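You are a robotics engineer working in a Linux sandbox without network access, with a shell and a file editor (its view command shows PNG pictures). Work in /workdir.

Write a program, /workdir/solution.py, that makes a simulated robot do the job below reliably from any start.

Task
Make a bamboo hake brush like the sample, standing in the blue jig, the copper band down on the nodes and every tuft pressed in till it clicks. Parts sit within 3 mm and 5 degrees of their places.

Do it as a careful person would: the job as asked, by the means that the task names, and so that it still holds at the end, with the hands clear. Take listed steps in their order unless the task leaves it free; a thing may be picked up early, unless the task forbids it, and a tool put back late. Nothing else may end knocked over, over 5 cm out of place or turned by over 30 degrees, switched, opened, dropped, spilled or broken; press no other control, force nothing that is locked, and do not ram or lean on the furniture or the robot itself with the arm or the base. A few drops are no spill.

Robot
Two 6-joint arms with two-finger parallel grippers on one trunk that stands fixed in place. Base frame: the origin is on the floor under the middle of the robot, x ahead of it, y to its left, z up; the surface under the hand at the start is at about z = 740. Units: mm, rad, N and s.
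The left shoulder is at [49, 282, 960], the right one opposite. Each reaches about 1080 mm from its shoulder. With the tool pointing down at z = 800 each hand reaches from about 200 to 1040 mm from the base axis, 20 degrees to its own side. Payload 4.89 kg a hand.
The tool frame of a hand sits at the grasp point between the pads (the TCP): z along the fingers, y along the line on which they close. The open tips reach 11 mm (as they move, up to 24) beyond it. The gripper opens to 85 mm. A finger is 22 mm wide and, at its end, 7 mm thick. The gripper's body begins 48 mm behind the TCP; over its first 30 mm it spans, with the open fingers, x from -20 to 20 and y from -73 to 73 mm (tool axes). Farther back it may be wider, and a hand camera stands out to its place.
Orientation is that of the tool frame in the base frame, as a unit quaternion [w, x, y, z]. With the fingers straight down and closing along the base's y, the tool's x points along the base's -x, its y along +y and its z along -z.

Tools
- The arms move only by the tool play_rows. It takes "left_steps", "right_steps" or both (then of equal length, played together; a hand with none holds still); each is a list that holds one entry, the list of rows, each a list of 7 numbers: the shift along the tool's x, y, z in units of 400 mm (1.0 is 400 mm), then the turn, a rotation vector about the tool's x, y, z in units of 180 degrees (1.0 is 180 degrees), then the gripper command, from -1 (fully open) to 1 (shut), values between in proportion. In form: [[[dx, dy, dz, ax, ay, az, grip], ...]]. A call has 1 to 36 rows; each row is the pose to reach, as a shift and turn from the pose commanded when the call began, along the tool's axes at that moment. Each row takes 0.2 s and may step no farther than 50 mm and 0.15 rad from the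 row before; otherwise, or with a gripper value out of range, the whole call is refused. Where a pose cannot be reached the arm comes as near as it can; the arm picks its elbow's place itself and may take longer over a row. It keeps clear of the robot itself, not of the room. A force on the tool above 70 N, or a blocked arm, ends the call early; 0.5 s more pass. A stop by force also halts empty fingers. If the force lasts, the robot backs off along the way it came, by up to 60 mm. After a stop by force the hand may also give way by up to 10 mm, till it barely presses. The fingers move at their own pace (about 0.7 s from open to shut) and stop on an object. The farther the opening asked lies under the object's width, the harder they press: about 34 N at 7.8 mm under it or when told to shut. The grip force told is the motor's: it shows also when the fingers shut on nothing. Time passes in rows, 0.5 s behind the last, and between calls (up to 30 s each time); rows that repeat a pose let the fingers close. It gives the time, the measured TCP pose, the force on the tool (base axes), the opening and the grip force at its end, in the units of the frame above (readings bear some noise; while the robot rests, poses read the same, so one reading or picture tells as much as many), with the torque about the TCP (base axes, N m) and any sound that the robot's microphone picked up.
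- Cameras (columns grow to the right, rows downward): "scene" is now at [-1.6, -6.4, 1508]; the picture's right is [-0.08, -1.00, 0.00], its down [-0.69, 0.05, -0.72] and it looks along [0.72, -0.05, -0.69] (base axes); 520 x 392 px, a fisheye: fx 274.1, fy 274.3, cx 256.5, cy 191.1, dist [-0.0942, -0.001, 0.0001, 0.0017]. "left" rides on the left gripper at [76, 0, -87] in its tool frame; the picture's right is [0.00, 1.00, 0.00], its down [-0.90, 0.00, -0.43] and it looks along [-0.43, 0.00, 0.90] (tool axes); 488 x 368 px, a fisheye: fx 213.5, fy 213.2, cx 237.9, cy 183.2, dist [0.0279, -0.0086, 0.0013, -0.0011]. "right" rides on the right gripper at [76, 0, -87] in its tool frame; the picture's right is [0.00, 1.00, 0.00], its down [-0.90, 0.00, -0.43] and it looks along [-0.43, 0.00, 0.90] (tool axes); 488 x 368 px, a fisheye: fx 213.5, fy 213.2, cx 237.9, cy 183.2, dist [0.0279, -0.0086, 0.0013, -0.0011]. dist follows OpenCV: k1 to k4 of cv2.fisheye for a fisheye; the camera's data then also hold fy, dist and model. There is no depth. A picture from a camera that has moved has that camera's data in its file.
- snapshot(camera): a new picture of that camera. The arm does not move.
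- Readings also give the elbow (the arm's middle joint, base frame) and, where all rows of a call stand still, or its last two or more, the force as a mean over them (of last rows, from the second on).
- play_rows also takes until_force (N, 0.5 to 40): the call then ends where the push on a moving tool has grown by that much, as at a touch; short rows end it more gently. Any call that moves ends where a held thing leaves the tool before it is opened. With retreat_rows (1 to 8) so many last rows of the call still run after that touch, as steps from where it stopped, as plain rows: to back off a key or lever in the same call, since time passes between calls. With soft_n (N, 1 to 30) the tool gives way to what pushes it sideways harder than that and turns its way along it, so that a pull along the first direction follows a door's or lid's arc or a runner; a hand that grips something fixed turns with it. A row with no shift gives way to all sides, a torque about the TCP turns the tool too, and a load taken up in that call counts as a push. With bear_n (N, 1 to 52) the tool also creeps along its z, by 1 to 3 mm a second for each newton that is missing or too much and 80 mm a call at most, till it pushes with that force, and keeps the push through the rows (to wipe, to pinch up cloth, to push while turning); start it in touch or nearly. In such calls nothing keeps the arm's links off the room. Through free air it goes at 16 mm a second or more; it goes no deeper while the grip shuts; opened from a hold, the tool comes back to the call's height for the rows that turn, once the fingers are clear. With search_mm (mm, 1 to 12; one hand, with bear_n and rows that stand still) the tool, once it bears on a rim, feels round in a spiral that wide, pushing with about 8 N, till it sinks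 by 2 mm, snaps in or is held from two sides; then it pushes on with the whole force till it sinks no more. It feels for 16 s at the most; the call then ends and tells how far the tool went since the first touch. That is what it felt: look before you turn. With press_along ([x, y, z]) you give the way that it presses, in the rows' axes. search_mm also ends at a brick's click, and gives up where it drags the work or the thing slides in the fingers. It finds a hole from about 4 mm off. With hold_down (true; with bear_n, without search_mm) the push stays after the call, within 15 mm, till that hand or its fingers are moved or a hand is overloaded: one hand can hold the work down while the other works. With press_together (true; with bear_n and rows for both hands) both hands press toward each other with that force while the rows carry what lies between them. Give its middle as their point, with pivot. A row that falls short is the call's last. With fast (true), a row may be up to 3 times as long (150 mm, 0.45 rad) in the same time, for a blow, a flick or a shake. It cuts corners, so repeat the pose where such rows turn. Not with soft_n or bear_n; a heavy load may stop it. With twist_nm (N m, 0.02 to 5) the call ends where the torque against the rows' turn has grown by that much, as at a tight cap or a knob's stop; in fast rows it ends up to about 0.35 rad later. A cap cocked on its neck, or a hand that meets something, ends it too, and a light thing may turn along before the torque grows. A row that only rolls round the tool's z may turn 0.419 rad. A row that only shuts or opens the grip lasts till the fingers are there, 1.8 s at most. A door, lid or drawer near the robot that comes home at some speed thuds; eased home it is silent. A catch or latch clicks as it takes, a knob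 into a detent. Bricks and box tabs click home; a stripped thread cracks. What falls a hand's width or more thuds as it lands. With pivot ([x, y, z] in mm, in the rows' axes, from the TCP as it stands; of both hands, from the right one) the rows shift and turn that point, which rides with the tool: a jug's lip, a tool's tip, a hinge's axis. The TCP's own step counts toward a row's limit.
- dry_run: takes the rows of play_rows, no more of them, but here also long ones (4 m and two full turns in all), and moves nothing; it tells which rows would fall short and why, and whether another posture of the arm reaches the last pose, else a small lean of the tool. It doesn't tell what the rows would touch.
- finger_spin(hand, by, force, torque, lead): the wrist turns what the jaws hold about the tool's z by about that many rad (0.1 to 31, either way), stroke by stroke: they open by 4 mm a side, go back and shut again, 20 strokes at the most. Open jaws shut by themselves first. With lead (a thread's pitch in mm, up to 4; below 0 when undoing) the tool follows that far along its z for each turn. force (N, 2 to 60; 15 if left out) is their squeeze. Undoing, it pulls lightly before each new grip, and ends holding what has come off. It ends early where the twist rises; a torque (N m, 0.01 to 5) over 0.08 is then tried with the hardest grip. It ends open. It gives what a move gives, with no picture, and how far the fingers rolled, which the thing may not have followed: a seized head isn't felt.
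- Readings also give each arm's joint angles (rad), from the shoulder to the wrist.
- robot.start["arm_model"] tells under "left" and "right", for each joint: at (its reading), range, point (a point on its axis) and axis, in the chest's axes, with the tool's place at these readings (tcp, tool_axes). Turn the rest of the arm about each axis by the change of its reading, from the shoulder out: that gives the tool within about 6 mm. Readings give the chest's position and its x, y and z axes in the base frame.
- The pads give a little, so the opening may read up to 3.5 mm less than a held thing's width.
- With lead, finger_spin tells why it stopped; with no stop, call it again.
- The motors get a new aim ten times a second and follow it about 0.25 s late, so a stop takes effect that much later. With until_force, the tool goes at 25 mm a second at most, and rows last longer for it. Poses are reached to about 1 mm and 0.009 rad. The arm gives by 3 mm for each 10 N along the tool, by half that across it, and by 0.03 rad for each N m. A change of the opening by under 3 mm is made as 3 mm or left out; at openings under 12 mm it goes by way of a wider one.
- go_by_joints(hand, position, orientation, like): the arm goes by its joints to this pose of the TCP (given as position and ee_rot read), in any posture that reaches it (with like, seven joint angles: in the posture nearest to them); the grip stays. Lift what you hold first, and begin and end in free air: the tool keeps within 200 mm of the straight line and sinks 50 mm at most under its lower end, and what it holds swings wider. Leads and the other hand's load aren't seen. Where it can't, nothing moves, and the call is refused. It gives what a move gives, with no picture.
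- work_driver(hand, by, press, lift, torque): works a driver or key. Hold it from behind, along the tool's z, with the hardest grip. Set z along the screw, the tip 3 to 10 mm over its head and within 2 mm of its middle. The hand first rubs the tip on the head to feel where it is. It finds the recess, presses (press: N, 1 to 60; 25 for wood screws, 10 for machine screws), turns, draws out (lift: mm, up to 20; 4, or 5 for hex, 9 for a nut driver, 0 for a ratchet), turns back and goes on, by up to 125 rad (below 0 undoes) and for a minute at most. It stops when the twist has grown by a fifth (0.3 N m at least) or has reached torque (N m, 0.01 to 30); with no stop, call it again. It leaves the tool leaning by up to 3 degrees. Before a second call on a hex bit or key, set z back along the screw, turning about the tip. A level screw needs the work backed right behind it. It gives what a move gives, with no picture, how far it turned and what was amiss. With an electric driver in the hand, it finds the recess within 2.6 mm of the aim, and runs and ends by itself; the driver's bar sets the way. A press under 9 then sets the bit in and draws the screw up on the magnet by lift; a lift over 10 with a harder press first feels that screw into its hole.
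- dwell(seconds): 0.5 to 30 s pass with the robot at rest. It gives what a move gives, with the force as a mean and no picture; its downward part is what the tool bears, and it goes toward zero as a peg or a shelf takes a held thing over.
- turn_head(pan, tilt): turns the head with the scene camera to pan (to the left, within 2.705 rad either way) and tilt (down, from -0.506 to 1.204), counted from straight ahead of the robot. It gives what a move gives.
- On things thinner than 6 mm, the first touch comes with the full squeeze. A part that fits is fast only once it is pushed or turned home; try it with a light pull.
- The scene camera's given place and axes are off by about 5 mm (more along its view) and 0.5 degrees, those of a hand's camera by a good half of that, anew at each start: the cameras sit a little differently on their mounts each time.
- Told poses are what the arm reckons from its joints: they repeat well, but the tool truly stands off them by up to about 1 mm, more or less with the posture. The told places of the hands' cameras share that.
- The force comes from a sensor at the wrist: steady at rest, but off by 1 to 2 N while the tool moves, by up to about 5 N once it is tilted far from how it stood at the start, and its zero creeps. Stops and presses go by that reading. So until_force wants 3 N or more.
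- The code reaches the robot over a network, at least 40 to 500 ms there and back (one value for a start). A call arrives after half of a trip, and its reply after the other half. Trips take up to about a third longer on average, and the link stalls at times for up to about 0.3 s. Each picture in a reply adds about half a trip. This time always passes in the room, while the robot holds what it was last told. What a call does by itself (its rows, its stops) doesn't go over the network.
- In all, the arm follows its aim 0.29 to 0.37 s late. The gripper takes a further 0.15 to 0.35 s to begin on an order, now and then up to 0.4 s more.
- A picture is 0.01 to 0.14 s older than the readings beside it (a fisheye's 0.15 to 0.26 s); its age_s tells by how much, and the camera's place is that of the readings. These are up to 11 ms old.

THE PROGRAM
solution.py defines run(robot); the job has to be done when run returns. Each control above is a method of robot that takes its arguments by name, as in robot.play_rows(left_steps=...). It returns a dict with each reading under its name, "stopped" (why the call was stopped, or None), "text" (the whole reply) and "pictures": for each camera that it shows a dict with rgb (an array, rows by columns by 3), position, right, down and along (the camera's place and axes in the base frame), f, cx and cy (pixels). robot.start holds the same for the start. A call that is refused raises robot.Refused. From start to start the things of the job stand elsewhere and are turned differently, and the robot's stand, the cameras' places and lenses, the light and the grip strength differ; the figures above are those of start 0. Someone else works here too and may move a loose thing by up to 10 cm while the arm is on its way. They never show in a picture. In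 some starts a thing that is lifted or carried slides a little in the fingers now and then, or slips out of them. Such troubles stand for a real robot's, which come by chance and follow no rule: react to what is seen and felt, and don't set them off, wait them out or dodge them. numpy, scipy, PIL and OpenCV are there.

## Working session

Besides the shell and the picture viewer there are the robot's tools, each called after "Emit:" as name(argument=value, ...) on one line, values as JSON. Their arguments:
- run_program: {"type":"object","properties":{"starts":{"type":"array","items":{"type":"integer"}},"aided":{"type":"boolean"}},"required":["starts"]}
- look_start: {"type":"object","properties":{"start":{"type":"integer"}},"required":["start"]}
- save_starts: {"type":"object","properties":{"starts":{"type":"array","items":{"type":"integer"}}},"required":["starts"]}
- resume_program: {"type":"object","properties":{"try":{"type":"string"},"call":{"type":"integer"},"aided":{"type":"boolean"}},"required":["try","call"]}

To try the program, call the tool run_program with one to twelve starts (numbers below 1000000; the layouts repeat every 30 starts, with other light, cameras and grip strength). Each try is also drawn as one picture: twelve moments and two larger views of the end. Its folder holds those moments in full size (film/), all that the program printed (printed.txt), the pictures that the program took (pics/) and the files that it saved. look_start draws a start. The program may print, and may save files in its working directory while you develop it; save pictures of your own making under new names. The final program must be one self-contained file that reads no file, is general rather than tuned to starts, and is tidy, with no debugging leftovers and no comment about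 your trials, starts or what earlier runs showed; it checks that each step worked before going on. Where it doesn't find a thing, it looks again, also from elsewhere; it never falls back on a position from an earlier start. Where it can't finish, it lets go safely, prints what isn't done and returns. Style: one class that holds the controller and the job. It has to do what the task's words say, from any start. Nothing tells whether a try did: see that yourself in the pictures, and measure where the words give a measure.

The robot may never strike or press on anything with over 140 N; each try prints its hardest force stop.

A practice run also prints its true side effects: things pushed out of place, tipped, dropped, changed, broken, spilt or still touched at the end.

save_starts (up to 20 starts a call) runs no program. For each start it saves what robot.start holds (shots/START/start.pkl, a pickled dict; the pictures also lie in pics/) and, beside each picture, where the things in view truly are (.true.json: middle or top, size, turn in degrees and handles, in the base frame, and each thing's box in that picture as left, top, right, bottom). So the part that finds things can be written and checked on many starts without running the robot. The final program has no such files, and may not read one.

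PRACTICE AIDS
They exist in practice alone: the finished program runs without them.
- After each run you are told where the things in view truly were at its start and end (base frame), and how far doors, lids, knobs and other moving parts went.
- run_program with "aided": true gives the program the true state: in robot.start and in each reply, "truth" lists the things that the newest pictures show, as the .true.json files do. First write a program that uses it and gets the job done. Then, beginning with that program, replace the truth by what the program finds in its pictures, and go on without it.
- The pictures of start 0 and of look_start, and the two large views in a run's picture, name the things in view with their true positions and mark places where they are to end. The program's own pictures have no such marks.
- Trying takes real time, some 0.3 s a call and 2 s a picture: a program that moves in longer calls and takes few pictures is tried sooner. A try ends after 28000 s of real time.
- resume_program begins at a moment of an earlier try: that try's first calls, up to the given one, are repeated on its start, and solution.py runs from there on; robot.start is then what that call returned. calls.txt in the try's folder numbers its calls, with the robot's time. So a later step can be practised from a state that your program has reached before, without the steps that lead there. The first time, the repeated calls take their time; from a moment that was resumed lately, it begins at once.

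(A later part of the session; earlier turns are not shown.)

```bash
cd /workdir && cat mk.sh && ./mk.sh final && wc -l solution.py && sed -n 1,420p solution.py
```

```text
#!/bin/sh
cd /workdir
if [ "$1" = final ]; then cat src/*.py > solution.py; else cat src/*.py dev/wrap.py > solution.py; fi
python3 -m py_compile solution.py && wc -l solution.py
1484 solution.py
1484 solution.py
"""Makes a bamboo hake brush in the jig: butt bar, five pipes, copper band, five tufts.

Lengths are in mm. Poses are 4 x 4 matrices in the board's frame: its origin lies on the parts
board under the middle of the jig, y runs along the jig's pocket and z points up. Things are
modelled as boxes and rods; the same models serve to find them in the hand cameras' pictures
and to keep the hands clear of them.
"""
import re
from collections import namedtuple
from itertools import chain, islice, pairwise, product
from types import SimpleNamespace

import cv2
import numpy as np
from numpy.linalg import inv, norm
from scipy.ndimage import map_coordinates, maximum_filter1d
from scipy.spatial.transform import Rotation

DEG = np.pi / 180
UP = np.array([0.0, 0.0, 1.0])

Solid = namedtuple('Solid', 'round face pose half')
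Part = namedtuple('Part', 'count half solids width depth')
Joint = namedtuple('Joint', 'entry leeway play hover aside tries')
Transfer = namedtuple('Transfer', 'hand grasp opening goal final')


def frame(shift=(0, 0, 0), turn=(0, 0, 0)):
    pose = np.eye(4)
    pose[:3, :3] = cv2.Rodrigues(np.array(turn, float))[0]
    pose[:3, 3] = shift
    return pose


def turn_of(pose):
    return Rotation.from_matrix(pose[:3, :3]).as_rotvec()


def apply(pose, points):
    return points @ pose[:3, :3].T + pose[:3, 3]


def nudged(pose, shift=(0, 0, 0), turn=(0, 0, 0)):
    """The pose shifted, and turned about its own origin, along the outer axes."""
    result = frame(turn=turn) @ pose
    result[:3, 3] = pose[:3, 3] + shift
    return result


def placed(pose, position):
    return nudged(pose, position - pose[:3, 3])


def distance(one, other):
    return norm(one[:3, 3] - other[:3, 3])


def angle_between(one, other):
    return norm(turn_of(one @ inv(other)))


def wrapped(angle):
    return (angle + np.pi) % (2 * np.pi) - np.pi


def turn_between(one, other):
    """The least rotation vector that takes one direction to the other."""
    axis = np.cross(one, other)
    return axis / max(norm(axis), 1e-9) * np.arctan2(norm(axis), np.dot(one, other))


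def downward(heading, pitch=0.0):
    """The tool pointing down, turned about the vertical and leant about its closing line."""
    return frame(turn=heading * UP) @ frame(turn=(0, np.pi + pitch, 0))


def heading_of(tool):
    return np.arctan2(-tool[0, 1], tool[1, 1])


def box(face, centre, half):
    return Solid(False, face, frame(centre), np.array(half, float))


def rod(face, radius, low, high, y=0):
    half = np.array([radius, radius, (high - low) / 2])
    return Solid(True, face, frame((0, y, (low + high) / 2)), half)


def moved(solids, pose):
    return [solid._replace(pose=pose @ solid.pose) for solid in solids]


def widened(solids, margin):
    return [solid._replace(half=solid.half + margin) for solid in solids]


def parts_among(solids):
    return [solid for solid in solids if solid.face not in SUPPORT_FACES]


def thing_at(kind, pose):
    return SimpleNamespace(kind=kind, pose=pose)


SIDES = {'left': 1, 'right': -1}
SEARCH_CENTRE = (680, 0, 749)
PARKING = (430, 470, 1060)
LOOKOUTS = {'left': ((80, 160, 90), (-150, 260, 0)),
            'right': ((80, -160, -90), (-150, -220, 0), (-130, -430, 0))}
CAMERA = np.array([76.0, 0.0, -87.0])
TIP, SHUT_TIP = 24.5, 24.2
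# How wide a gap the open fingers leave on each side of a part, and how clear they keep of others.
FITS = ((8, 4), (5, 2.5), (3.5, 1))
# Where to try a part in its seat, in steps of its play along and across the fingers' pads.
PROBES = ((0, 0), (1, 0), (-1, 0), (0, 1), (0, -1), (0, 0), (2, 0), (-2, 0), (1, 1), (-1, -1),
          (0, 0), (1, -1), (-1, 1), (3, 0), (-3, 0))
ACROSS = np.arange(-2.5, 2.6, 0.25)
TILTS = np.arange(-36, 37) * DEG
CORNERS = np.array(list(product((-1, 1), repeat=3)))

# For each part: how many, half its size, its solids, its width in the fingers and how deep it is
# gripped.
ROW = 16.6 * np.arange(-2, 3)
NODE = 11.0
PARTS = {
    'bar': Part(1, np.array([12, 46, 14]),
                [box('walnut', (0, 0, 0), (12, 46, 14))]
                + [rod('hole', 7, 13, 14.05, y) for y in ROW],
                24.0, 12),
    'pipe': Part(5, np.array([6.5, 6.5, 60]),
                 [rod('bamboo', 6.5, -60, 60), rod('bamboo', 7.8, NODE - 1, NODE + 1),
                  rod('hole', 4.5, 50, 60.05)],
                 12.8, 30),
    'band': Part(1, np.array([11.5, 45, 7.5]),
                 [box('copper', (x, 0, 0), (2.25, 45, 7.5)) for x in (-9.25, 9.25)]
                 + [box('copper', (0, y, 0), (11.5, 2.25, 7.5)) for y in (-42.75, 42.75)],
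                 22.8, 13),
    'tuft': Part(5, np.array([6.8, 6.8, 24.5]),
                 [rod('peg', 3.3, -24.5, -15.5), rod('red', 6, -15.5, -1.5),
                  rod('hair', 6.2, -1.5, 4.5), rod('hair', 7.2, 4.5, 21.5),
                  rod('hair', 6, 21.5, 24.4), rod('tip', 6, 24.4, 24.5)],
                 13.5, 24),
    'jig': Part(0, np.array([40, 75, 13]), [box('iron', (0, 0, 0), (40, 75, 13))], 0, 0),
}
# For each joint: how far the part goes in, how near to home it must be felt to stop, its play,
# how high over and how far beside the mouth it waits, and how often it is tried after one look.
JOINTS = {'bar': Joint(12, 3, 0.9, 18, 0, 1), 'pipe': Joint(24, 8, 1.4, 22, 14, 5),
          'band': Joint(49, 5, 1.8, 20, 0, 1), 'tuft': Joint(9, 5.5, 1.5, 22, 5, 5)}
JIG = frame((0, 0, 13))
SEATS = ([('bar', frame((0, 0, 28)))] + [('pipe', frame((0, y, 78))) for y in ROW]
         + [('band', frame((0, 0, 96.5)))] + [('tuft', frame((0, -y, 153.5))) for y in ROW])
SEAT_HEADINGS = {'bar': (-90, 90), 'pipe': (-90,), 'band': (-90, 90), 'tuft': (90,)}
BRUSH = [solid for kind, pose in SEATS for solid in moved(PARTS[kind].solids, pose)]

# The parts board with its two racks and the sample's stand, and the y of the wall beside it.
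STANDS = [box('wood', (-40, 244, 14), (20, 121, 14)), box('wood', (-40, -244, 8), (20, 121, 8)),
          box('wood', (120, -305, 13), (25, 65, 13))]
BOARD = [box('table', (0, 0, -19), (900, 1200, 10)), box('wood', (0, 0, -4.5), (170, 450, 4.5))] + STANDS
WALL = -720
STRAYS = box('wood', (0, 0, 0), (900, 1200, 45))
SAMPLE = moved(BRUSH, frame((120, -305, -10)))
# How a part can rest: its turn from upright in degrees, over how many degrees of heading it
# looks different, and at about which heights it may rest like that.
LOW, ANY = (-9, 0), (-9, 0, 13, 26)
SUPPORT_FACES = ('table', 'wood', 'iron')
STANCES = {
    'bar': [((0, 0, 0), 180, ANY), ((90, 0, 0), 360, LOW), ((0, 90, 0), 360, ANY), ((0, 180, 0), 180, ANY)],
    'pipe': [((0, 0, 0), 1, LOW), ((90, 0, 0), 180, ANY)],
    'band': [((0, 0, 0), 180, ANY), ((90, 0, 0), 180, LOW), ((0, 90, 0), 180, ANY)],
    'tuft': [((0, 0, 0), 1, ANY), ((90, 0, 0), 360, ANY), ((0, 180, 0), 1, LOW)],
    'jig': [((0, 0, 0), 180, (0,))],
}
RACK_SLOTS = ([('pipe', frame((-40, 148 + 48 * k, 64))) for k in range(5)]
              + [('tuft', frame((-40, -148 - 48 * k, 31.5))) for k in range(5)])

# Clusters of colour in log(R/G), log(G/B) and log brightness, less those of the board's wood:
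# the mean, the spreads and the three correlations.
COLOURS = [
    ('wood', (0.00, 0.00, -0.02), (0.025, 0.044, 0.190), (0.39, -0.35, -0.22)),
    ('table', (-0.19, -0.20, 0.01), (0.021, 0.033, 0.158), (0.03, -0.06, -0.18)),
    ('iron', (-0.29, -0.39, -0.56), (0.040, 0.049, 0.270), (0.58, -0.12, -0.25)),
    ('walnut', (0.20, 0.19, -1.30), (0.051, 0.113, 0.244), (0.65, -0.57, -0.68)),
    ('walnut', (0.12, -0.02, -0.78), (0.061, 0.071, 0.200), (0.56, -0.23, -0.57)),
    ('copper', (0.61, 0.93, -1.01), (0.083, 0.262, 0.310), (0.88, -0.73, -0.69)),
    ('copper', (0.43, 0.39, -0.63), (0.072, 0.121, 0.249), (0.82, -0.35, -0.51)),
    ('bamboo', (0.09, 0.46, -0.60), (0.038, 0.113, 0.243), (0.66, -0.60, -0.61)),
    ('red', (0.82, -0.07, -0.80), (0.104, 0.082, 0.224), (-0.23, -0.20, -0.50)),
    ('hair', (-0.07, -0.11, -0.14), (0.037, 0.058, 0.307), (0.61, -0.64, -0.72)),
    ('tip', (-0.09, -0.14, 0.05), (0.022, 0.035, 0.190), (0.75, -0.60, -0.65)),
    ('hand', (-0.07, -0.10, -1.57), (0.039, 0.067, 0.315), (0.45, -0.19, -0.31)),
]
PLAIN_FACES = tuple(cluster[0] for cluster in COLOURS)
# The share of a part's pixels that must have its colours; glare can take much of the band's copper,
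# and blur much of a tuft's pale hair.
LEAST_SHARE = {'bar': 0.5, 'pipe': 0.55, 'band': 0.4, 'tuft': 0.4, 'jig': 0.6}
KEY_COLOURS = {'bar': 'walnut', 'pipe': 'bamboo', 'band': 'copper', 'tuft': 'red', 'jig': 'iron'}


class BrushMaker:
    """The controller and the job. A step that goes wrong raises RuntimeError."""

    def __init__(self, robot):
        self.robot = robot
        self.reading = robot.start
        self.hand = 'right'
        self.board = {hand: frame(SEARCH_CENTRE) for hand in SIDES}
        self.mount = {hand: np.eye(4) for hand in SIDES}
        self.aims = {hand: self.told(hand) for hand in SIDES}
        self.openings = {hand: 85.0 for hand in SIDES}
        self.wood = {}
        self.skins = {}
        self.unexplored = [box('wood', (0, 0, 0), (900, 1200, 180))]
        self.jig = thing_at('jig', JIG)
        self.built = []
        self.loose = []
        self.held = None
        self.clicks = 0
        self.troubles = 0

    # ---- What stands where ----

    @staticmethod
    def solids_of(things):
        return [s for thing in things for s in moved(PARTS[thing.kind].solids, thing.pose)]

    def fixtures(self, without=None):
        things = [thing for thing in [self.jig, *self.built] if thing is not without]
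        return BOARD + SAMPLE + self.solids_of(things)

    def others(self, thing=None):
        return self.solids_of([other for other in self.loose if other is not thing])

    def vacancies(self):
        return [(kind, seat) for kind, seat in SEATS
                if not any(thing.kind == kind and distance(thing.pose, seat) < 8 for thing in self.built)]

    @staticmethod
    def gripper(opening):
        """The hand's solids in the tool frame; the first four are the fingers."""
        tip = np.interp(opening, (24, 45, 60, 85), (TIP, 22, 19.2, 11.2))
        links = ((11, 7.5, tip - 8, tip), (11, 13, tip - 30, tip - 8),
                 (14, 22, tip - 44, tip - 30), (20, 34, -55, tip - 42))
        solids = [box('hand', (0, side * (opening + thick) / 2, (back + front) / 2),
                      (wide, thick / 2, (front - back) / 2))
                  for wide, thick, back, front in links for side in (-1, 1)]
        return solids + [box('hand', (0, 0, -63), (20, 73, 15)),
                         box('hand', (0, 0, -91), (32, 73, 13)),
                         box('hand', (69, 0, -103), (31, 20, 21)),
                         box('hand', (-44, 0, -102), (14, 21, 19)),
                         rod('hand', 45, -290, -101)]

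    @staticmethod
    def skin(solids, spacing):
        """Points all over the surface of the solids."""
        clouds = []
        for solid in solids:
            ticks = [np.linspace(-1, 1, int(2 * half / spacing) + 2) for half in solid.half]
            grid = np.stack(np.meshgrid(*ticks), -1).reshape(-1, 3)
            grid = grid[abs(grid).max(1) == 1]
            if solid.round:
                grid[:, :2] /= np.maximum(norm(grid[:, :2], axis=1), 1)[:, None]
            clouds.append(apply(solid.pose, grid * solid.half))
        return np.vstack(clouds)

    @staticmethod
    def height_map(solids, margin):
        """The solids, widened by the margin, seen from above at 1 mm a cell."""
        ring = np.array([(np.cos(a), np.sin(a), z)
                         for a in np.arange(16) * np.pi / 8 for z in (-1, 1)])
        shapes = []
        for solid in solids:
            points = apply(solid.pose, (ring if solid.round else CORNERS) * solid.half)
            outline = (points[:, None, :2] + margin * ring[::2, :2]).reshape(-1, 2) + (500, 800)
            shapes.append((points[:, 2].max(), cv2.convexHull(np.int32(np.round(outline)))))
        heights = np.full((1601, 1001), -9, np.float32)
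        for top, outline in sorted(shapes, key=lambda shape: shape[0]):
            cv2.fillConvexPoly(heights, outline, float(top))
        return heights

    @staticmethod
    def height_at(heights, points):
        cells = np.clip(np.round(points[..., :2] + (500, 800)), 0, (1000, 1600)).astype(int)
        return heights[cells[..., 1], cells[..., 0]]

    def supports(self, solids):
        return self.height_map([solid for solid in solids if solid.face in SUPPORT_FACES], 0)

    def settled(self, kind, pose, heights):
        """How the part comes to rest here: in a hole made for it, flat, or with one end propped up."""
        level, half = self.levelled(kind, pose), PARTS[kind].half
        if any(name == kind and distance(pose, place) < 5 for name, place in RACK_SLOTS + SEATS):
            return level
        ahead = level[:3, half.argmax()] * (1, 1, 0)
        along = np.linspace(-1, 1, 31) * (half.max() - 3)
        floor = self.height_at(heights, level[:3, 3] + np.outer(along, ahead))
        lifts = (floor - np.outer(np.sin(TILTS), along)).max(1) + self.half_height(kind, level)
        tilted = nudged(level, turn=TILTS[lifts.argmin()] * np.cross(ahead, UP))
        return placed(tilted, (*level[:2, 3], lifts.min()))

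    def clearance(self, heights, points):
        return (points[:, 2] - self.height_at(heights, points)).min()

    def posture(self, hand, tool):
        """Whether the arm reaches the pose, the way it then points, and points on its wrist."""
        board = self.board[hand]
        pose = board @ tool
        side = SIDES[hand]
        shoulder = np.array(self.reading['chest position']) + (60, 420 * side, 0)
        wrist = pose[:3, 3] - 242 * pose[:3, 2]
        x, y, _ = wrist - shoulder
        pan = np.arctan2(y, x) + side * np.arcsin(134 / max(np.hypot(x, y), 135))
        ahead = np.array([np.cos(pan), np.sin(pan), 0])
        across = np.cross(UP, ahead)
        link = np.cross(pose[:3, 2], across)
        joint = wrist - 100 * link / max(norm(link), 1e-6)
        reach = np.hypot((joint - shoulder) @ ahead, joint[2] - shoulder[2])
        spine = np.vstack([np.linspace(wrist, joint, 3),
                           np.linspace(joint, joint + 170 * side * across, 5)])
        points = apply(inv(board), (spine[:, None] + 50 * CORNERS[::2]).reshape(-1, 3))
        fits = (250 < reach < 795 and norm(link) > 0.45 and points[:, 1].min() > WALL
                and abs(wrapped(heading_of(pose) - pan)) < 145 * DEG)
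        return fits, pan - turn_of(board)[2], points

    @staticmethod
    def levelled(kind, pose):
        """The nearest pose in which the part would rest on a flat surface."""
        if kind in ('pipe', 'tuft'):
            axis = pose[:3, 2]
            if abs(axis[2]) < 0.7:
                flat = np.cross(UP, axis)
                pose = nudged(pose, turn=np.arctan2(flat @ pose[:3, 1], flat @ pose[:3, 0]) * axis)
        index = abs(pose[2, :3]).argmax()
        return nudged(pose, turn=turn_between(pose[:3, index] * np.sign(pose[2, index]), UP))

    @staticmethod
    def half_height(kind, pose):
        return abs(pose[2, :3]) @ PARTS[kind].half

    @staticmethod
    def flips_needed(kind, pose):
        """Quarter turns about the closing line that the part needs to be upright."""
        upward = abs(pose[2, 2]) if kind == 'band' else pose[2, 2]
        if upward > 0.7:
            return 0
        if kind in ('pipe', 'tuft'):
            return 1 if upward > -0.7 else 2
        return 1 if abs(pose[2, 1]) > 0.7 else 2

    # ---- Moving ----

    def told(self, hand):
        w, x, y, z = self.reading[hand + '_ee_rot']
        return frame(self.reading[hand + '_position'], Rotation.from_quat([x, y, z, w]).as_rotvec())

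    def tool(self):
        return inv(self.board[self.hand]) @ self.told(self.hand)

    def aim(self):
        return inv(self.board[self.hand]) @ self.aims[self.hand]

    def width(self):
        return self.reading[self.hand + '_grip_width']

    def force(self):
        return self.board[self.hand][:3, :3].T @ self.reading[self.hand + '_ft_force']

    def between(self, start, end, step):
        """Poses from start to end, turning the way that the wrist's range allows."""
        pans = [self.posture(self.hand, pose)[1] for pose in (start, end)]
        first, last = (pan + wrapped(heading_of(pose) - pan) for pose, pan in zip((start, end), pans))
        lean = turn_of(end @ inv(frame(turn=(last - first) * UP) @ start))
        shift = end[:3, 3] - start[:3, 3]
        count = int(max(norm(shift) / step, np.hypot(last - first, norm(lean)) / 0.13)) + 1
        return [nudged(nudged(start, part * shift, part * (last - first) * UP),
                       turn=frame(turn=(part - 1) * (last - first) * UP)[:3, :3] @ (part * lean))
                for part in np.arange(1, count + 1) / count]

    def path(self, *legs):
        """Rows' poses along legs, each a pose and the step in mm with which to get there."""
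        poses = [self.aim()]
        for pose, step in legs:
            poses += self.between(poses[-1], pose, step)
        return poses[1:]

    def play(self, poses, openings=None, touch=None):
        """Moves the hand through the poses; tells whether it was stopped, as by a touch of so many N."""
        hand = self.hand
        options = {'until_force': touch} if touch else {}
        todo = list(zip(poses, openings or [self.openings[hand]] * len(poses)))
        while todo:
            back, rows = inv(self.aim()), [[0.0] * 7]
            for pose, opening in todo[:36]:
                turn = turn_of(back @ pose) / np.pi
                if len(rows) > 1 and norm(turn - rows[-1][3:6]) > 0.146 / np.pi:
                    break
                rows.append([*(back @ pose)[:3, 3] / 400, *turn, 1 - 2 * opening / 85])
            played, todo = todo[:len(rows) - 1], todo[len(rows) - 1:]
            try:
                self.reading = self.robot.play_rows(
                    **{hand + '_steps': [np.array(rows[1:]).tolist()]}, **options)
            except self.robot.Refused as refusal:
                raise RuntimeError(f'a move was refused ({refusal})') from refusal
            self.clicks += len(re.findall(r'heard:.*(?:snap|click)', self.reading['text']))
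            self.openings[hand] = played[-1][1]
            self.follow([pose for pose, _ in played], touch)
            if self.held and self.width() < self.held.width - 4:
                self.held = None
                raise RuntimeError('the part slipped out of the fingers')
            if self.reading['stopped']:
                return True
        return False

    def follow(self, poses, pushing):
        """Keeps track of the pose that the arm is told to hold.

        The tool scatters round that pose from move to move, so one reading counts only in part.
        """
        tool, aim = self.tool(), poses[-1]
        if self.reading['stopped']:
```

```bash
cd /workdir && sed -n 420,800p solution.py
```

```text
        if self.reading['stopped']:
            aim = min(poses, key=lambda pose: distance(pose, tool))
            aim = placed(aim, (*aim[:2, 3], tool[2, 3]))
        gap = (tool - aim)[:3, 3]
        if pushing:
            gap[2] = 0
        if angle_between(tool, aim) > 1.2 * DEG or (self.reading['stopped'] and not pushing):
            aim = tool
        else:
            aim = nudged(aim, gap if norm(gap) > 2 else 0.35 * gap)
        self.aims[self.hand] = self.board[self.hand] @ aim

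    def glide(self, poses, openings):
        """Follows a way that should be free to its end; backs off from whatever it meets there."""
        way, goal = [self.aim(), *poses], poses[-1]
        for _ in range(3):
            if self.play(poses, openings) or norm(self.force()) > 11:
                tool = self.tool()
                reached = min(range(len(way)), key=lambda k: distance(way[k], tool))
                back = [way[0], *(pose for pose in way[:reached] if distance(pose, tool) > 25)]
                self.play(self.path((back[-1], 20)))
                raise RuntimeError(f'the {self.hand} arm met something')
            if distance(self.tool(), goal) < 2.5 and angle_between(self.tool(), goal) < 1.2 * DEG:
                return
            poses, openings = self.path((goal, 30), (goal, 30)), None
        raise RuntimeError(f'the {self.hand} arm fell short')

    def set_opening(self, opening):
        self.play([self.aim()] * 2, [opening] * 2)

    def travel(self, goal, opening=None):
        """Goes to the pose through free air, over whatever stands in the way and off the wall."""
        def wrist(pose):
            return self.posture(self.hand, pose)[2]

        def through(corners, step):
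            return [pose for ends in pairwise(corners) for pose in self.between(*ends, step)]

        start, before = self.aim(), self.openings[self.hand]
        opening = before if opening is None else opening
        solids = self.gripper(before) + self.gripper(opening)
        if self.held:
            solids = self.gripper(self.width()) + moved(PARTS[self.held.kind].solids, self.held.pose)
        points = self.skin(solids, 12)
        unknown = self.unexplored or [STRAYS] * int(norm((goal - start)[:2, 3]) > 60)
        heights = self.height_map(self.fixtures() + self.others() + unknown, 9)

        corners = [start, goal]
        if not all(self.posture(self.hand, pose)[0] for pose in through(corners, 45)):
            corners[1:1] = [placed(downward(heading_of(pose)), pose[:3, 3]) for pose in corners]
        inward = WALL - min(wrist(pose)[:, 1].min() for pose in through(corners, 45))
        if inward > 5:
            corners = [start, *(nudged(pose, (0, inward, 0)) for pose in corners), goal]
        line = [start] + through(corners, 12)
        gaps = [self.clearance(heights, np.vstack([apply(pose, points), wrist(pose)]))
                - (24 if self.held else 10) for pose in line]
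        lift, rest = [], through(corners, 45)
        if min(gaps) < 0:
            level = max(pose[2, 3] - gap for pose, gap in zip(line, gaps))
            corners = [nudged(pose, max(level - pose[2, 3], 0) * UP) for pose in corners]
            rise = corners[0][2, 3] - start[2, 3]
            if rise:
                lift = self.path((nudged(start, min(rise, 26) * UP), 14), (corners[0], 45))
            rest = lift[-1:] + through(corners, 45) + self.between(corners[-1], goal, 35)
        rest += [goal] * 2
        self.glide(lift + rest, [before] * len(lift) + [opening] * len(rest))

    def park(self):
        x, y, z = PARKING
        goal = placed(downward(0), (x, y * SIDES[self.hand], z))
        if distance(self.aims[self.hand], goal) > 10:
            self.travel(inv(self.board[self.hand]) @ goal)

    def use(self, hand):
        """Makes this hand the working one, with the other out of its way."""
        if hand != self.hand:
            self.park()
            self.hand = hand

    def hands_for(self, position):
        y = apply(self.board[self.hand], position)[1]
        return sorted(SIDES, key=lambda hand: -SIDES[hand] * y - 110 * (hand == self.hand))

    @staticmethod
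    def camera_over(point, heading, share=1.0):
        """The tool pose that puts the camera at the point, or only part of the way towards it."""
        tool = downward(heading)
        return placed(tool, np.array(point) - tool[:3, :3] @ (CAMERA * (share, 1, 1)))

    # ---- Seeing ----

    def look(self):
        """A picture from the working hand, with each pixel's chance of having each colour."""
        hand = self.hand
        shot = self.robot.snapshot(camera=hand)['pictures'][hand]
        axes = np.column_stack([shot['right'], shot['down'], shot['along']])
        image = cv2.GaussianBlur(shot['rgb'].astype(np.float32), (0, 0), 0.7)
        logs = np.log(image + 2)
        tone = np.dstack([-np.diff(logs), np.log(image.mean(-1) + 2)])
        wood = tone[(abs(tone - (0.21, 0.37, 5.0)) < (0.11, 0.11, 0.7)).all(-1)]
        if len(wood) > 4000 or hand not in self.wood:
            self.wood[hand] = np.median(wood, 0) if len(wood) else np.array([0.2, 0.35, 5.0])
        tone = np.float32(tone - self.wood[hand])
        odds = {}
        for name, mean, spread, (ab, ac, bc) in COLOURS:
            shape = np.linalg.cholesky(np.outer(spread, spread) * [[1, ab, ac], [ab, 1, bc], [ac, bc, 1]])
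            off = np.square((tone - np.float32(mean)) @ np.float32(inv(shape).T)).sum(-1)
            odds[name] = odds.get(name, 0) + (1 + off / 6) ** -4.5 / float(np.diag(shape).prod())
        total = sum(odds.values())
        odds['hair'], odds['tip'] = odds['hair'] + odds['tip'], 0.6 * odds['hair'] + odds['tip']
        return SimpleNamespace(
            hand=hand, lens=shot, image=image, light=tone[..., 2],
            chance={name: value / total for name, value in odds.items()},
            told=frame(shot['position'], Rotation.from_matrix(axes).as_rotvec()),
            gripper=moved(self.gripper(self.width()), self.told(hand)))

    def eye(self, view):
        return inv(self.board[view.hand]) @ view.told @ self.mount[view.hand]

    def fingers_in(self, view):
        return moved(view.gripper[:10], inv(self.board[view.hand]))

    @staticmethod
    def bend(lens, angle):
        return angle * np.polyval([*lens['dist'][::-1], 1], angle ** 2)

    def project(self, view, eye, points):
        lens = view.lens
        local = (points - eye[:3, 3]) @ eye[:3, :3]
        off = np.maximum(norm(local[..., :2], axis=-1, keepdims=True), 1e-9)
        bent = self.bend(lens, np.minimum(np.arctan2(off, local[..., 2:]), 1.5))
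        return local[..., :2] / off * bent * (lens['f'], lens['fy']) + (lens['cx'], lens['cy'])

    def rays(self, view, eye, pixels):
        lens = view.lens
        flat = (pixels - (lens['cx'], lens['cy'])) / (lens['f'], lens['fy'])
        bent = np.maximum(norm(flat, axis=-1, keepdims=True), 1e-9)
        table = np.linspace(0, 1.5, 300)
        angle = np.interp(bent, self.bend(lens, table), table)
        return np.concatenate([flat / bent * np.sin(angle), np.cos(angle)], -1) @ eye[:3, :3].T

    @staticmethod
    def in_picture(view, pixels):
        """Whether the pixels lie in the lens's circle and above the gripper's body."""
        height, width = view.light.shape
        inside = norm(pixels - (width / 2, height / 2), axis=-1) < 0.467 * width
        return inside & (pixels[..., 1] > 3) & (pixels[..., 1] < 0.79 * height)

    @staticmethod
    def trace(solids, origins, rays):
        """For each ray, the distance to the first solid that it meets and that solid's index."""
        depth, index = np.full(len(rays), np.inf), np.full(len(rays), -1)
        for number, solid in enumerate(solids):
            axes = solid.pose[:3, :3].T
            start = axes @ np.atleast_2d(origins - solid.pose[:3, 3]).T
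            way = axes @ rays.T + 1e-12
            middle, spread = -start / way, solid.half[:, None] / abs(way)
            if solid.round:
                square = way[0] ** 2 + way[1] ** 2
                middle[:2] = -(start[0] * way[0] + start[1] * way[1]) / square
                gap = middle[0] ** 2 - (start[0] ** 2 + start[1] ** 2 - solid.half[0] ** 2) / square
                spread[:2] = np.sign(gap) * np.sqrt(abs(gap))
            enter, leave = (middle - spread).max(0), (middle + spread).min(0)
            hit = (enter < leave) & (enter > 0) & (enter < depth)
            depth[hit], index[hit] = enter[hit], number
        return depth, index

    @staticmethod
    def towards(solids, origin, rays):
        """Those of the solids that may lie in the bundle of rays."""
        middle = rays.mean(0) / norm(rays.mean(0))
        cone = np.arccos(np.clip((rays @ middle).min(), -1, 1))
        offsets = np.array([solid.pose[:3, 3] for solid in solids]).reshape(-1, 3) - origin
        sizes = np.array([norm(solid.half) for solid in solids])
        ranges = norm(offsets, axis=1)
        angles = np.arccos(np.clip(offsets @ middle / ranges, -1, 1))
        near = (ranges < sizes) | (angles < cone + np.arcsin(np.minimum(sizes / ranges, 1)))
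        return [solid for solid, keep in zip(solids, near) if keep]

    def judge(self, kind, poses, views, around, taken=(), faces=PLAIN_FACES):
        """A function that tells how well a pose near these explains the pictures.

        It gives the score, the share of the part's pixels that have the right colour, and their
        number. Only the given faces count, and no pixels that are hidden by the solids around
        or show the taken ones.
        """
        part = PARTS[kind]
        corners = np.vstack([apply(pose, CORNERS * (part.half + 7)) for pose in poses])
        bundles = []
        for view in views:
            eye = self.eye(view)
            outline = self.project(view, eye, corners)
            low = np.maximum(outline.min(0), 0).astype(int)
            high = np.minimum(outline.max(0), view.light.shape[::-1]).astype(int)
            if (high <= low).any():
                continue
            stride = int(np.sqrt(np.prod(high - low) / 2500)) + 1
            pixels = np.mgrid[low[0]:high[0]:stride, low[1]:high[1]:stride].reshape(2, -1).T
            pixels = pixels[self.in_picture(view, pixels)]
            if not len(pixels):
                continue
            rays, origin = self.rays(view, eye, pixels), eye[:3, 3]
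            limit = self.trace(self.towards(around + self.fingers_in(view), origin, rays),
                               origin, rays)[0] + 1
            if taken:
                limit[self.trace(self.towards(taken, origin, rays), origin, rays)[1] >= 0] = 0
            at = pixels[:, 1], pixels[:, 0]
            chances = [view.chance[solid.face][at] if solid.face in faces else np.zeros(len(rays))
                       for solid in part.solids]
            bundles.append(np.column_stack([np.tile(origin, (len(rays), 1)), rays, limit,
                                            np.full(len(rays), stride ** 2), view.light[at], *chances]))
        data = np.vstack(bundles or [np.zeros((0, 9 + len(part.solids)))])
        origins, rays, (limit, area, light), chances = data[:, :3], data[:, 3:6], data[:, 6:9].T, data[:, 9:]
        holes = np.array([solid.face == 'hole' for solid in part.solids])
        plain = np.array([solid.face in faces for solid in part.solids])

        def verdict(pose):
            depth, index = self.trace(moved(part.solids, pose), origins, rays)
            seen = np.flatnonzero(depth < limit)
            body, hollow = seen[plain[index[seen]]], seen[holes[index[seen]]]
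            if not len(body):
                return 0.0, 0.0, 0.0
            size = area[body].sum()
            share = chances[body, index[body]] @ area[body] / size
            score = 2 * (share - 0.8 * LEAST_SHARE[kind]) * size
            darker = light[body].mean() - light[hollow]
            return score + area[hollow] @ np.clip(4 * darker - 1.5, -2, 2), share, size
        return verdict

    @staticmethod
    def freedoms(kind, pose):
        """Ways in which a resting part can be off, each about 1 mm at the part's ends."""
        part, upright = PARTS[kind], abs(pose[2, :3]).argmax()
        ways = [[*pose[:2, axis], 0, 0, 0, 0] for axis in range(3) if axis != upright]
        if not (part.solids[0].round and upright == 2):
            ways.append([0, 0, 0, 0, 0, 1 / part.half.max()])
        return np.array(ways)

    @staticmethod
    def align(verdict, pose, ways, steps=(4, 2, 1, 0.5)):
        """Slides the pose along the ways as long as that explains the pictures better."""
        best = verdict(pose)[0]
        for step in steps:
            for _ in range(6):
                before = best
                for way in step * np.vstack([ways, -ways]):
                    trial = nudged(pose, way[:3], way[3:])
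                    score = verdict(trial)[0]
                    if score > best:
                        pose, best = trial, score
                if best == before:
                    break
        return pose

    def align_at_rest(self, kind, verdict, pose, heights):
        """The resting pose near this one that explains the pictures best."""
        pose = self.align(lambda trial: verdict(self.settled(kind, trial, heights)), pose,
                          self.freedoms(kind, pose))
        return self.settled(kind, pose, heights)

    @staticmethod
    def contours(solid, origin):
        """Points and directions along the solid's edges and, for a rod, its outline."""
        half, lines = solid.half, []
        if solid.round:
            angles = np.arange(40) * np.pi / 20
            circle = np.column_stack([np.cos(angles), np.sin(angles), 0 * angles])
            lines += [(circle * half + z * UP, np.cross(UP, circle)) for z in (-half[2], half[2])]
            x, y, _ = apply(inv(solid.pose), origin)
            spread = np.arccos(min(half[0] / max(np.hypot(x, y), 1e-6), 1))
            sides = np.arctan2(y, x) + np.array([-spread, spread])
            rails = [(2, half * (np.cos(a), np.sin(a), 0)) for a in sides] if spread else []
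        else:
            rails = [(axis, half * corner * (np.arange(3) != axis))
                     for axis in range(3) for corner in CORNERS if corner[axis] > 0]
        for axis, middle in rails:
            along = np.outer(np.arange(1.5 - half[axis], half[axis] - 1, 1.5), np.eye(3)[axis])
            lines.append((middle + along, np.tile(np.eye(3)[axis], (len(along), 1))))
        points, directions = map(np.vstack, zip(*lines))
        return apply(solid.pose, points), directions @ solid.pose[:3, :3].T

    def edges(self, view, kind, pose, around):
        """The part's edges that the picture should show.

        Gives their points, their pixels, the directions across them, a number for the two faces
        that meet there, and the picture's colours at quarter pixels across them.
        """
        eye = self.eye(view)
        origin = eye[:3, 3]
        own = moved(PARTS[kind].solids, pose)
        points, directions = map(np.vstack, zip(*(self.contours(solid, origin) for solid in own)))
        pixels = self.project(view, eye, points)
        along = self.project(view, eye, points + 0.1 * directions) - pixels
        normals = along[:, ::-1] * (1, -1) / np.maximum(norm(along, axis=1), 1e-9)[:, None]
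        keep = self.in_picture(view, pixels) & (norm(along, axis=1) > 0.02)

        sides = np.array([0, -1.6, -0.5, 0.5, 1.6])[:, None, None]
        rays = self.rays(view, eye, pixels + sides * normals).reshape(-1, 3)
        scene = widened(own, -0.02) + self.towards(around + self.fingers_in(view), origin, rays)
        depth, index = (result.reshape(5, -1) for result in self.trace(scene, origin, rays))
        names = sorted({solid.face for solid in scene} | {'hand'})
        faces = np.array([names.index(solid.face) for solid in scene] + [-1])[index[1:]]
        reach = norm(points - origin, axis=1)
        keep &= (depth[0] > reach - 0.5) & (faces != names.index('hand')).all(0)
        keep &= (faces[0] == faces[1]) & (faces[1] != faces[2]) & (faces[2] == faces[3])
        keep &= ~((index[2:4] >= len(own)) & (depth[2:4] < reach + 3)).any(0)
        normals[faces[1] > faces[2]] *= -1
        points, pixels, normals = points[keep], pixels[keep], normals[keep]
        pairs = np.sort(faces[1:3, keep], 0).T @ (100, 1)

        samples = pixels[:, None] + ACROSS[:, None] * normals[:, None]
        profiles = np.stack([map_coordinates(view.image[..., channel], samples.T[::-1], order=3,
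                                             prefilter=False, mode='nearest').T
                             for channel in range(3)], -1)
        return points, pixels, normals, pairs, profiles

    def match_edges(self, view, kind, pose, around):
        """Finds the part's edges in the picture near where the pose puts them.

        Gives the edge points in the part's frame, the pixels where they are seen, the
        directions across the edges, and weights.
        """
        points, pixels, normals, pairs, profiles = self.edges(view, kind, pose, around)
        slopes, weights = np.zeros(profiles.shape[:2]), np.zeros(len(points))
        for pair in np.unique(pairs):
            group = pairs == pair
            contrast = (profiles[group, 15] - profiles[group, 5]).mean(0)
            slopes[group] = np.gradient(profiles[group] @ contrast / (norm(contrast) + 1e-6), 0.25, axis=1)
            weights[group] = 1 / max(group.sum(), 25)
        peak = slopes[:, 1:-1].argmax(1) + 1
        left, top, right = (slopes[np.arange(len(peak)), peak + k] for k in (-1, 0, 1))
        found = ACROSS[peak] + 0.125 * (right - left) / np.maximum(2 * top - left - right, 1e-6)
        good = (top >= np.maximum(left, right)) & (top > 1.5)
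        weights *= top ** 2 / (top ** 2 + 36)
        return (apply(inv(pose), points[good]), (pixels + found[:, None] * normals)[good],
                normals[good], weights[good])

    def solve(self, model, matches, spreads, noise):
        """The parameters, expected within their spreads, that lay the edges where they are seen.

        For each view's matches, the model turns the parameters into the poses of eye and part.
        The noise is the error, in pixels, that the points of one edge have in common.
        """
        def errors(values):
            gaps = []
            for view, (points, pixels, normals, _) in matches:
                eye, pose = model(view, values)
                gaps.append(((self.project(view, eye, apply(pose, points)) - pixels) * normals).sum(1))
            return np.concatenate(gaps)

        weights = np.concatenate([match[3] for _, match in matches]) / noise ** 2
        prior = np.diag(1 / np.square(spreads))
        values = np.zeros(len(spreads))
        for scale in (4, 1.5, 0.7, 0.4, 0.4):
            gaps = errors(values)
            slopes = np.array([errors(values + 0.01 * unit) - gaps for unit in np.eye(len(values))]) / 0.01
            weighted = slopes * weights / (1 + (gaps / scale) ** 2)
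            values = values - np.linalg.solve(weighted @ slopes.T + prior,
                                              weighted @ gaps + prior @ values)
        return values

    def sharpen(self, kind, expected, pose, views, around, ways, spreads):
        """Fits the part's edges, starting from the pose, within the spreads of the expected one."""
        def model(view, values):
            twist = values @ ways
            return self.eye(view), nudged(expected, twist[:3], twist[3:])

        for _ in range(2):
            matches = [(view, self.match_edges(view, kind, pose, around)) for view in views]
            pose = model(views[0], self.solve(model, matches, spreads, 0.3))[1]
        return pose

    def end_for_end(self, pose, view):
        """A pipe's pose, reversed if need be: its open end has a dark bore and the node near it."""
        def light(points):
            pixels = self.project(view, self.eye(view), points)
            return map_coordinates(view.light, pixels.T[::-1], order=1, mode='nearest')

        middle, axis = pose[:3, 3], pose[:3, 2]
        if abs(axis[2]) > 0.7:
            rim, bore = (light(middle + 60 * UP + CORNERS[::2] * (out, out, 0)) for out in (3.9, 2))
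```

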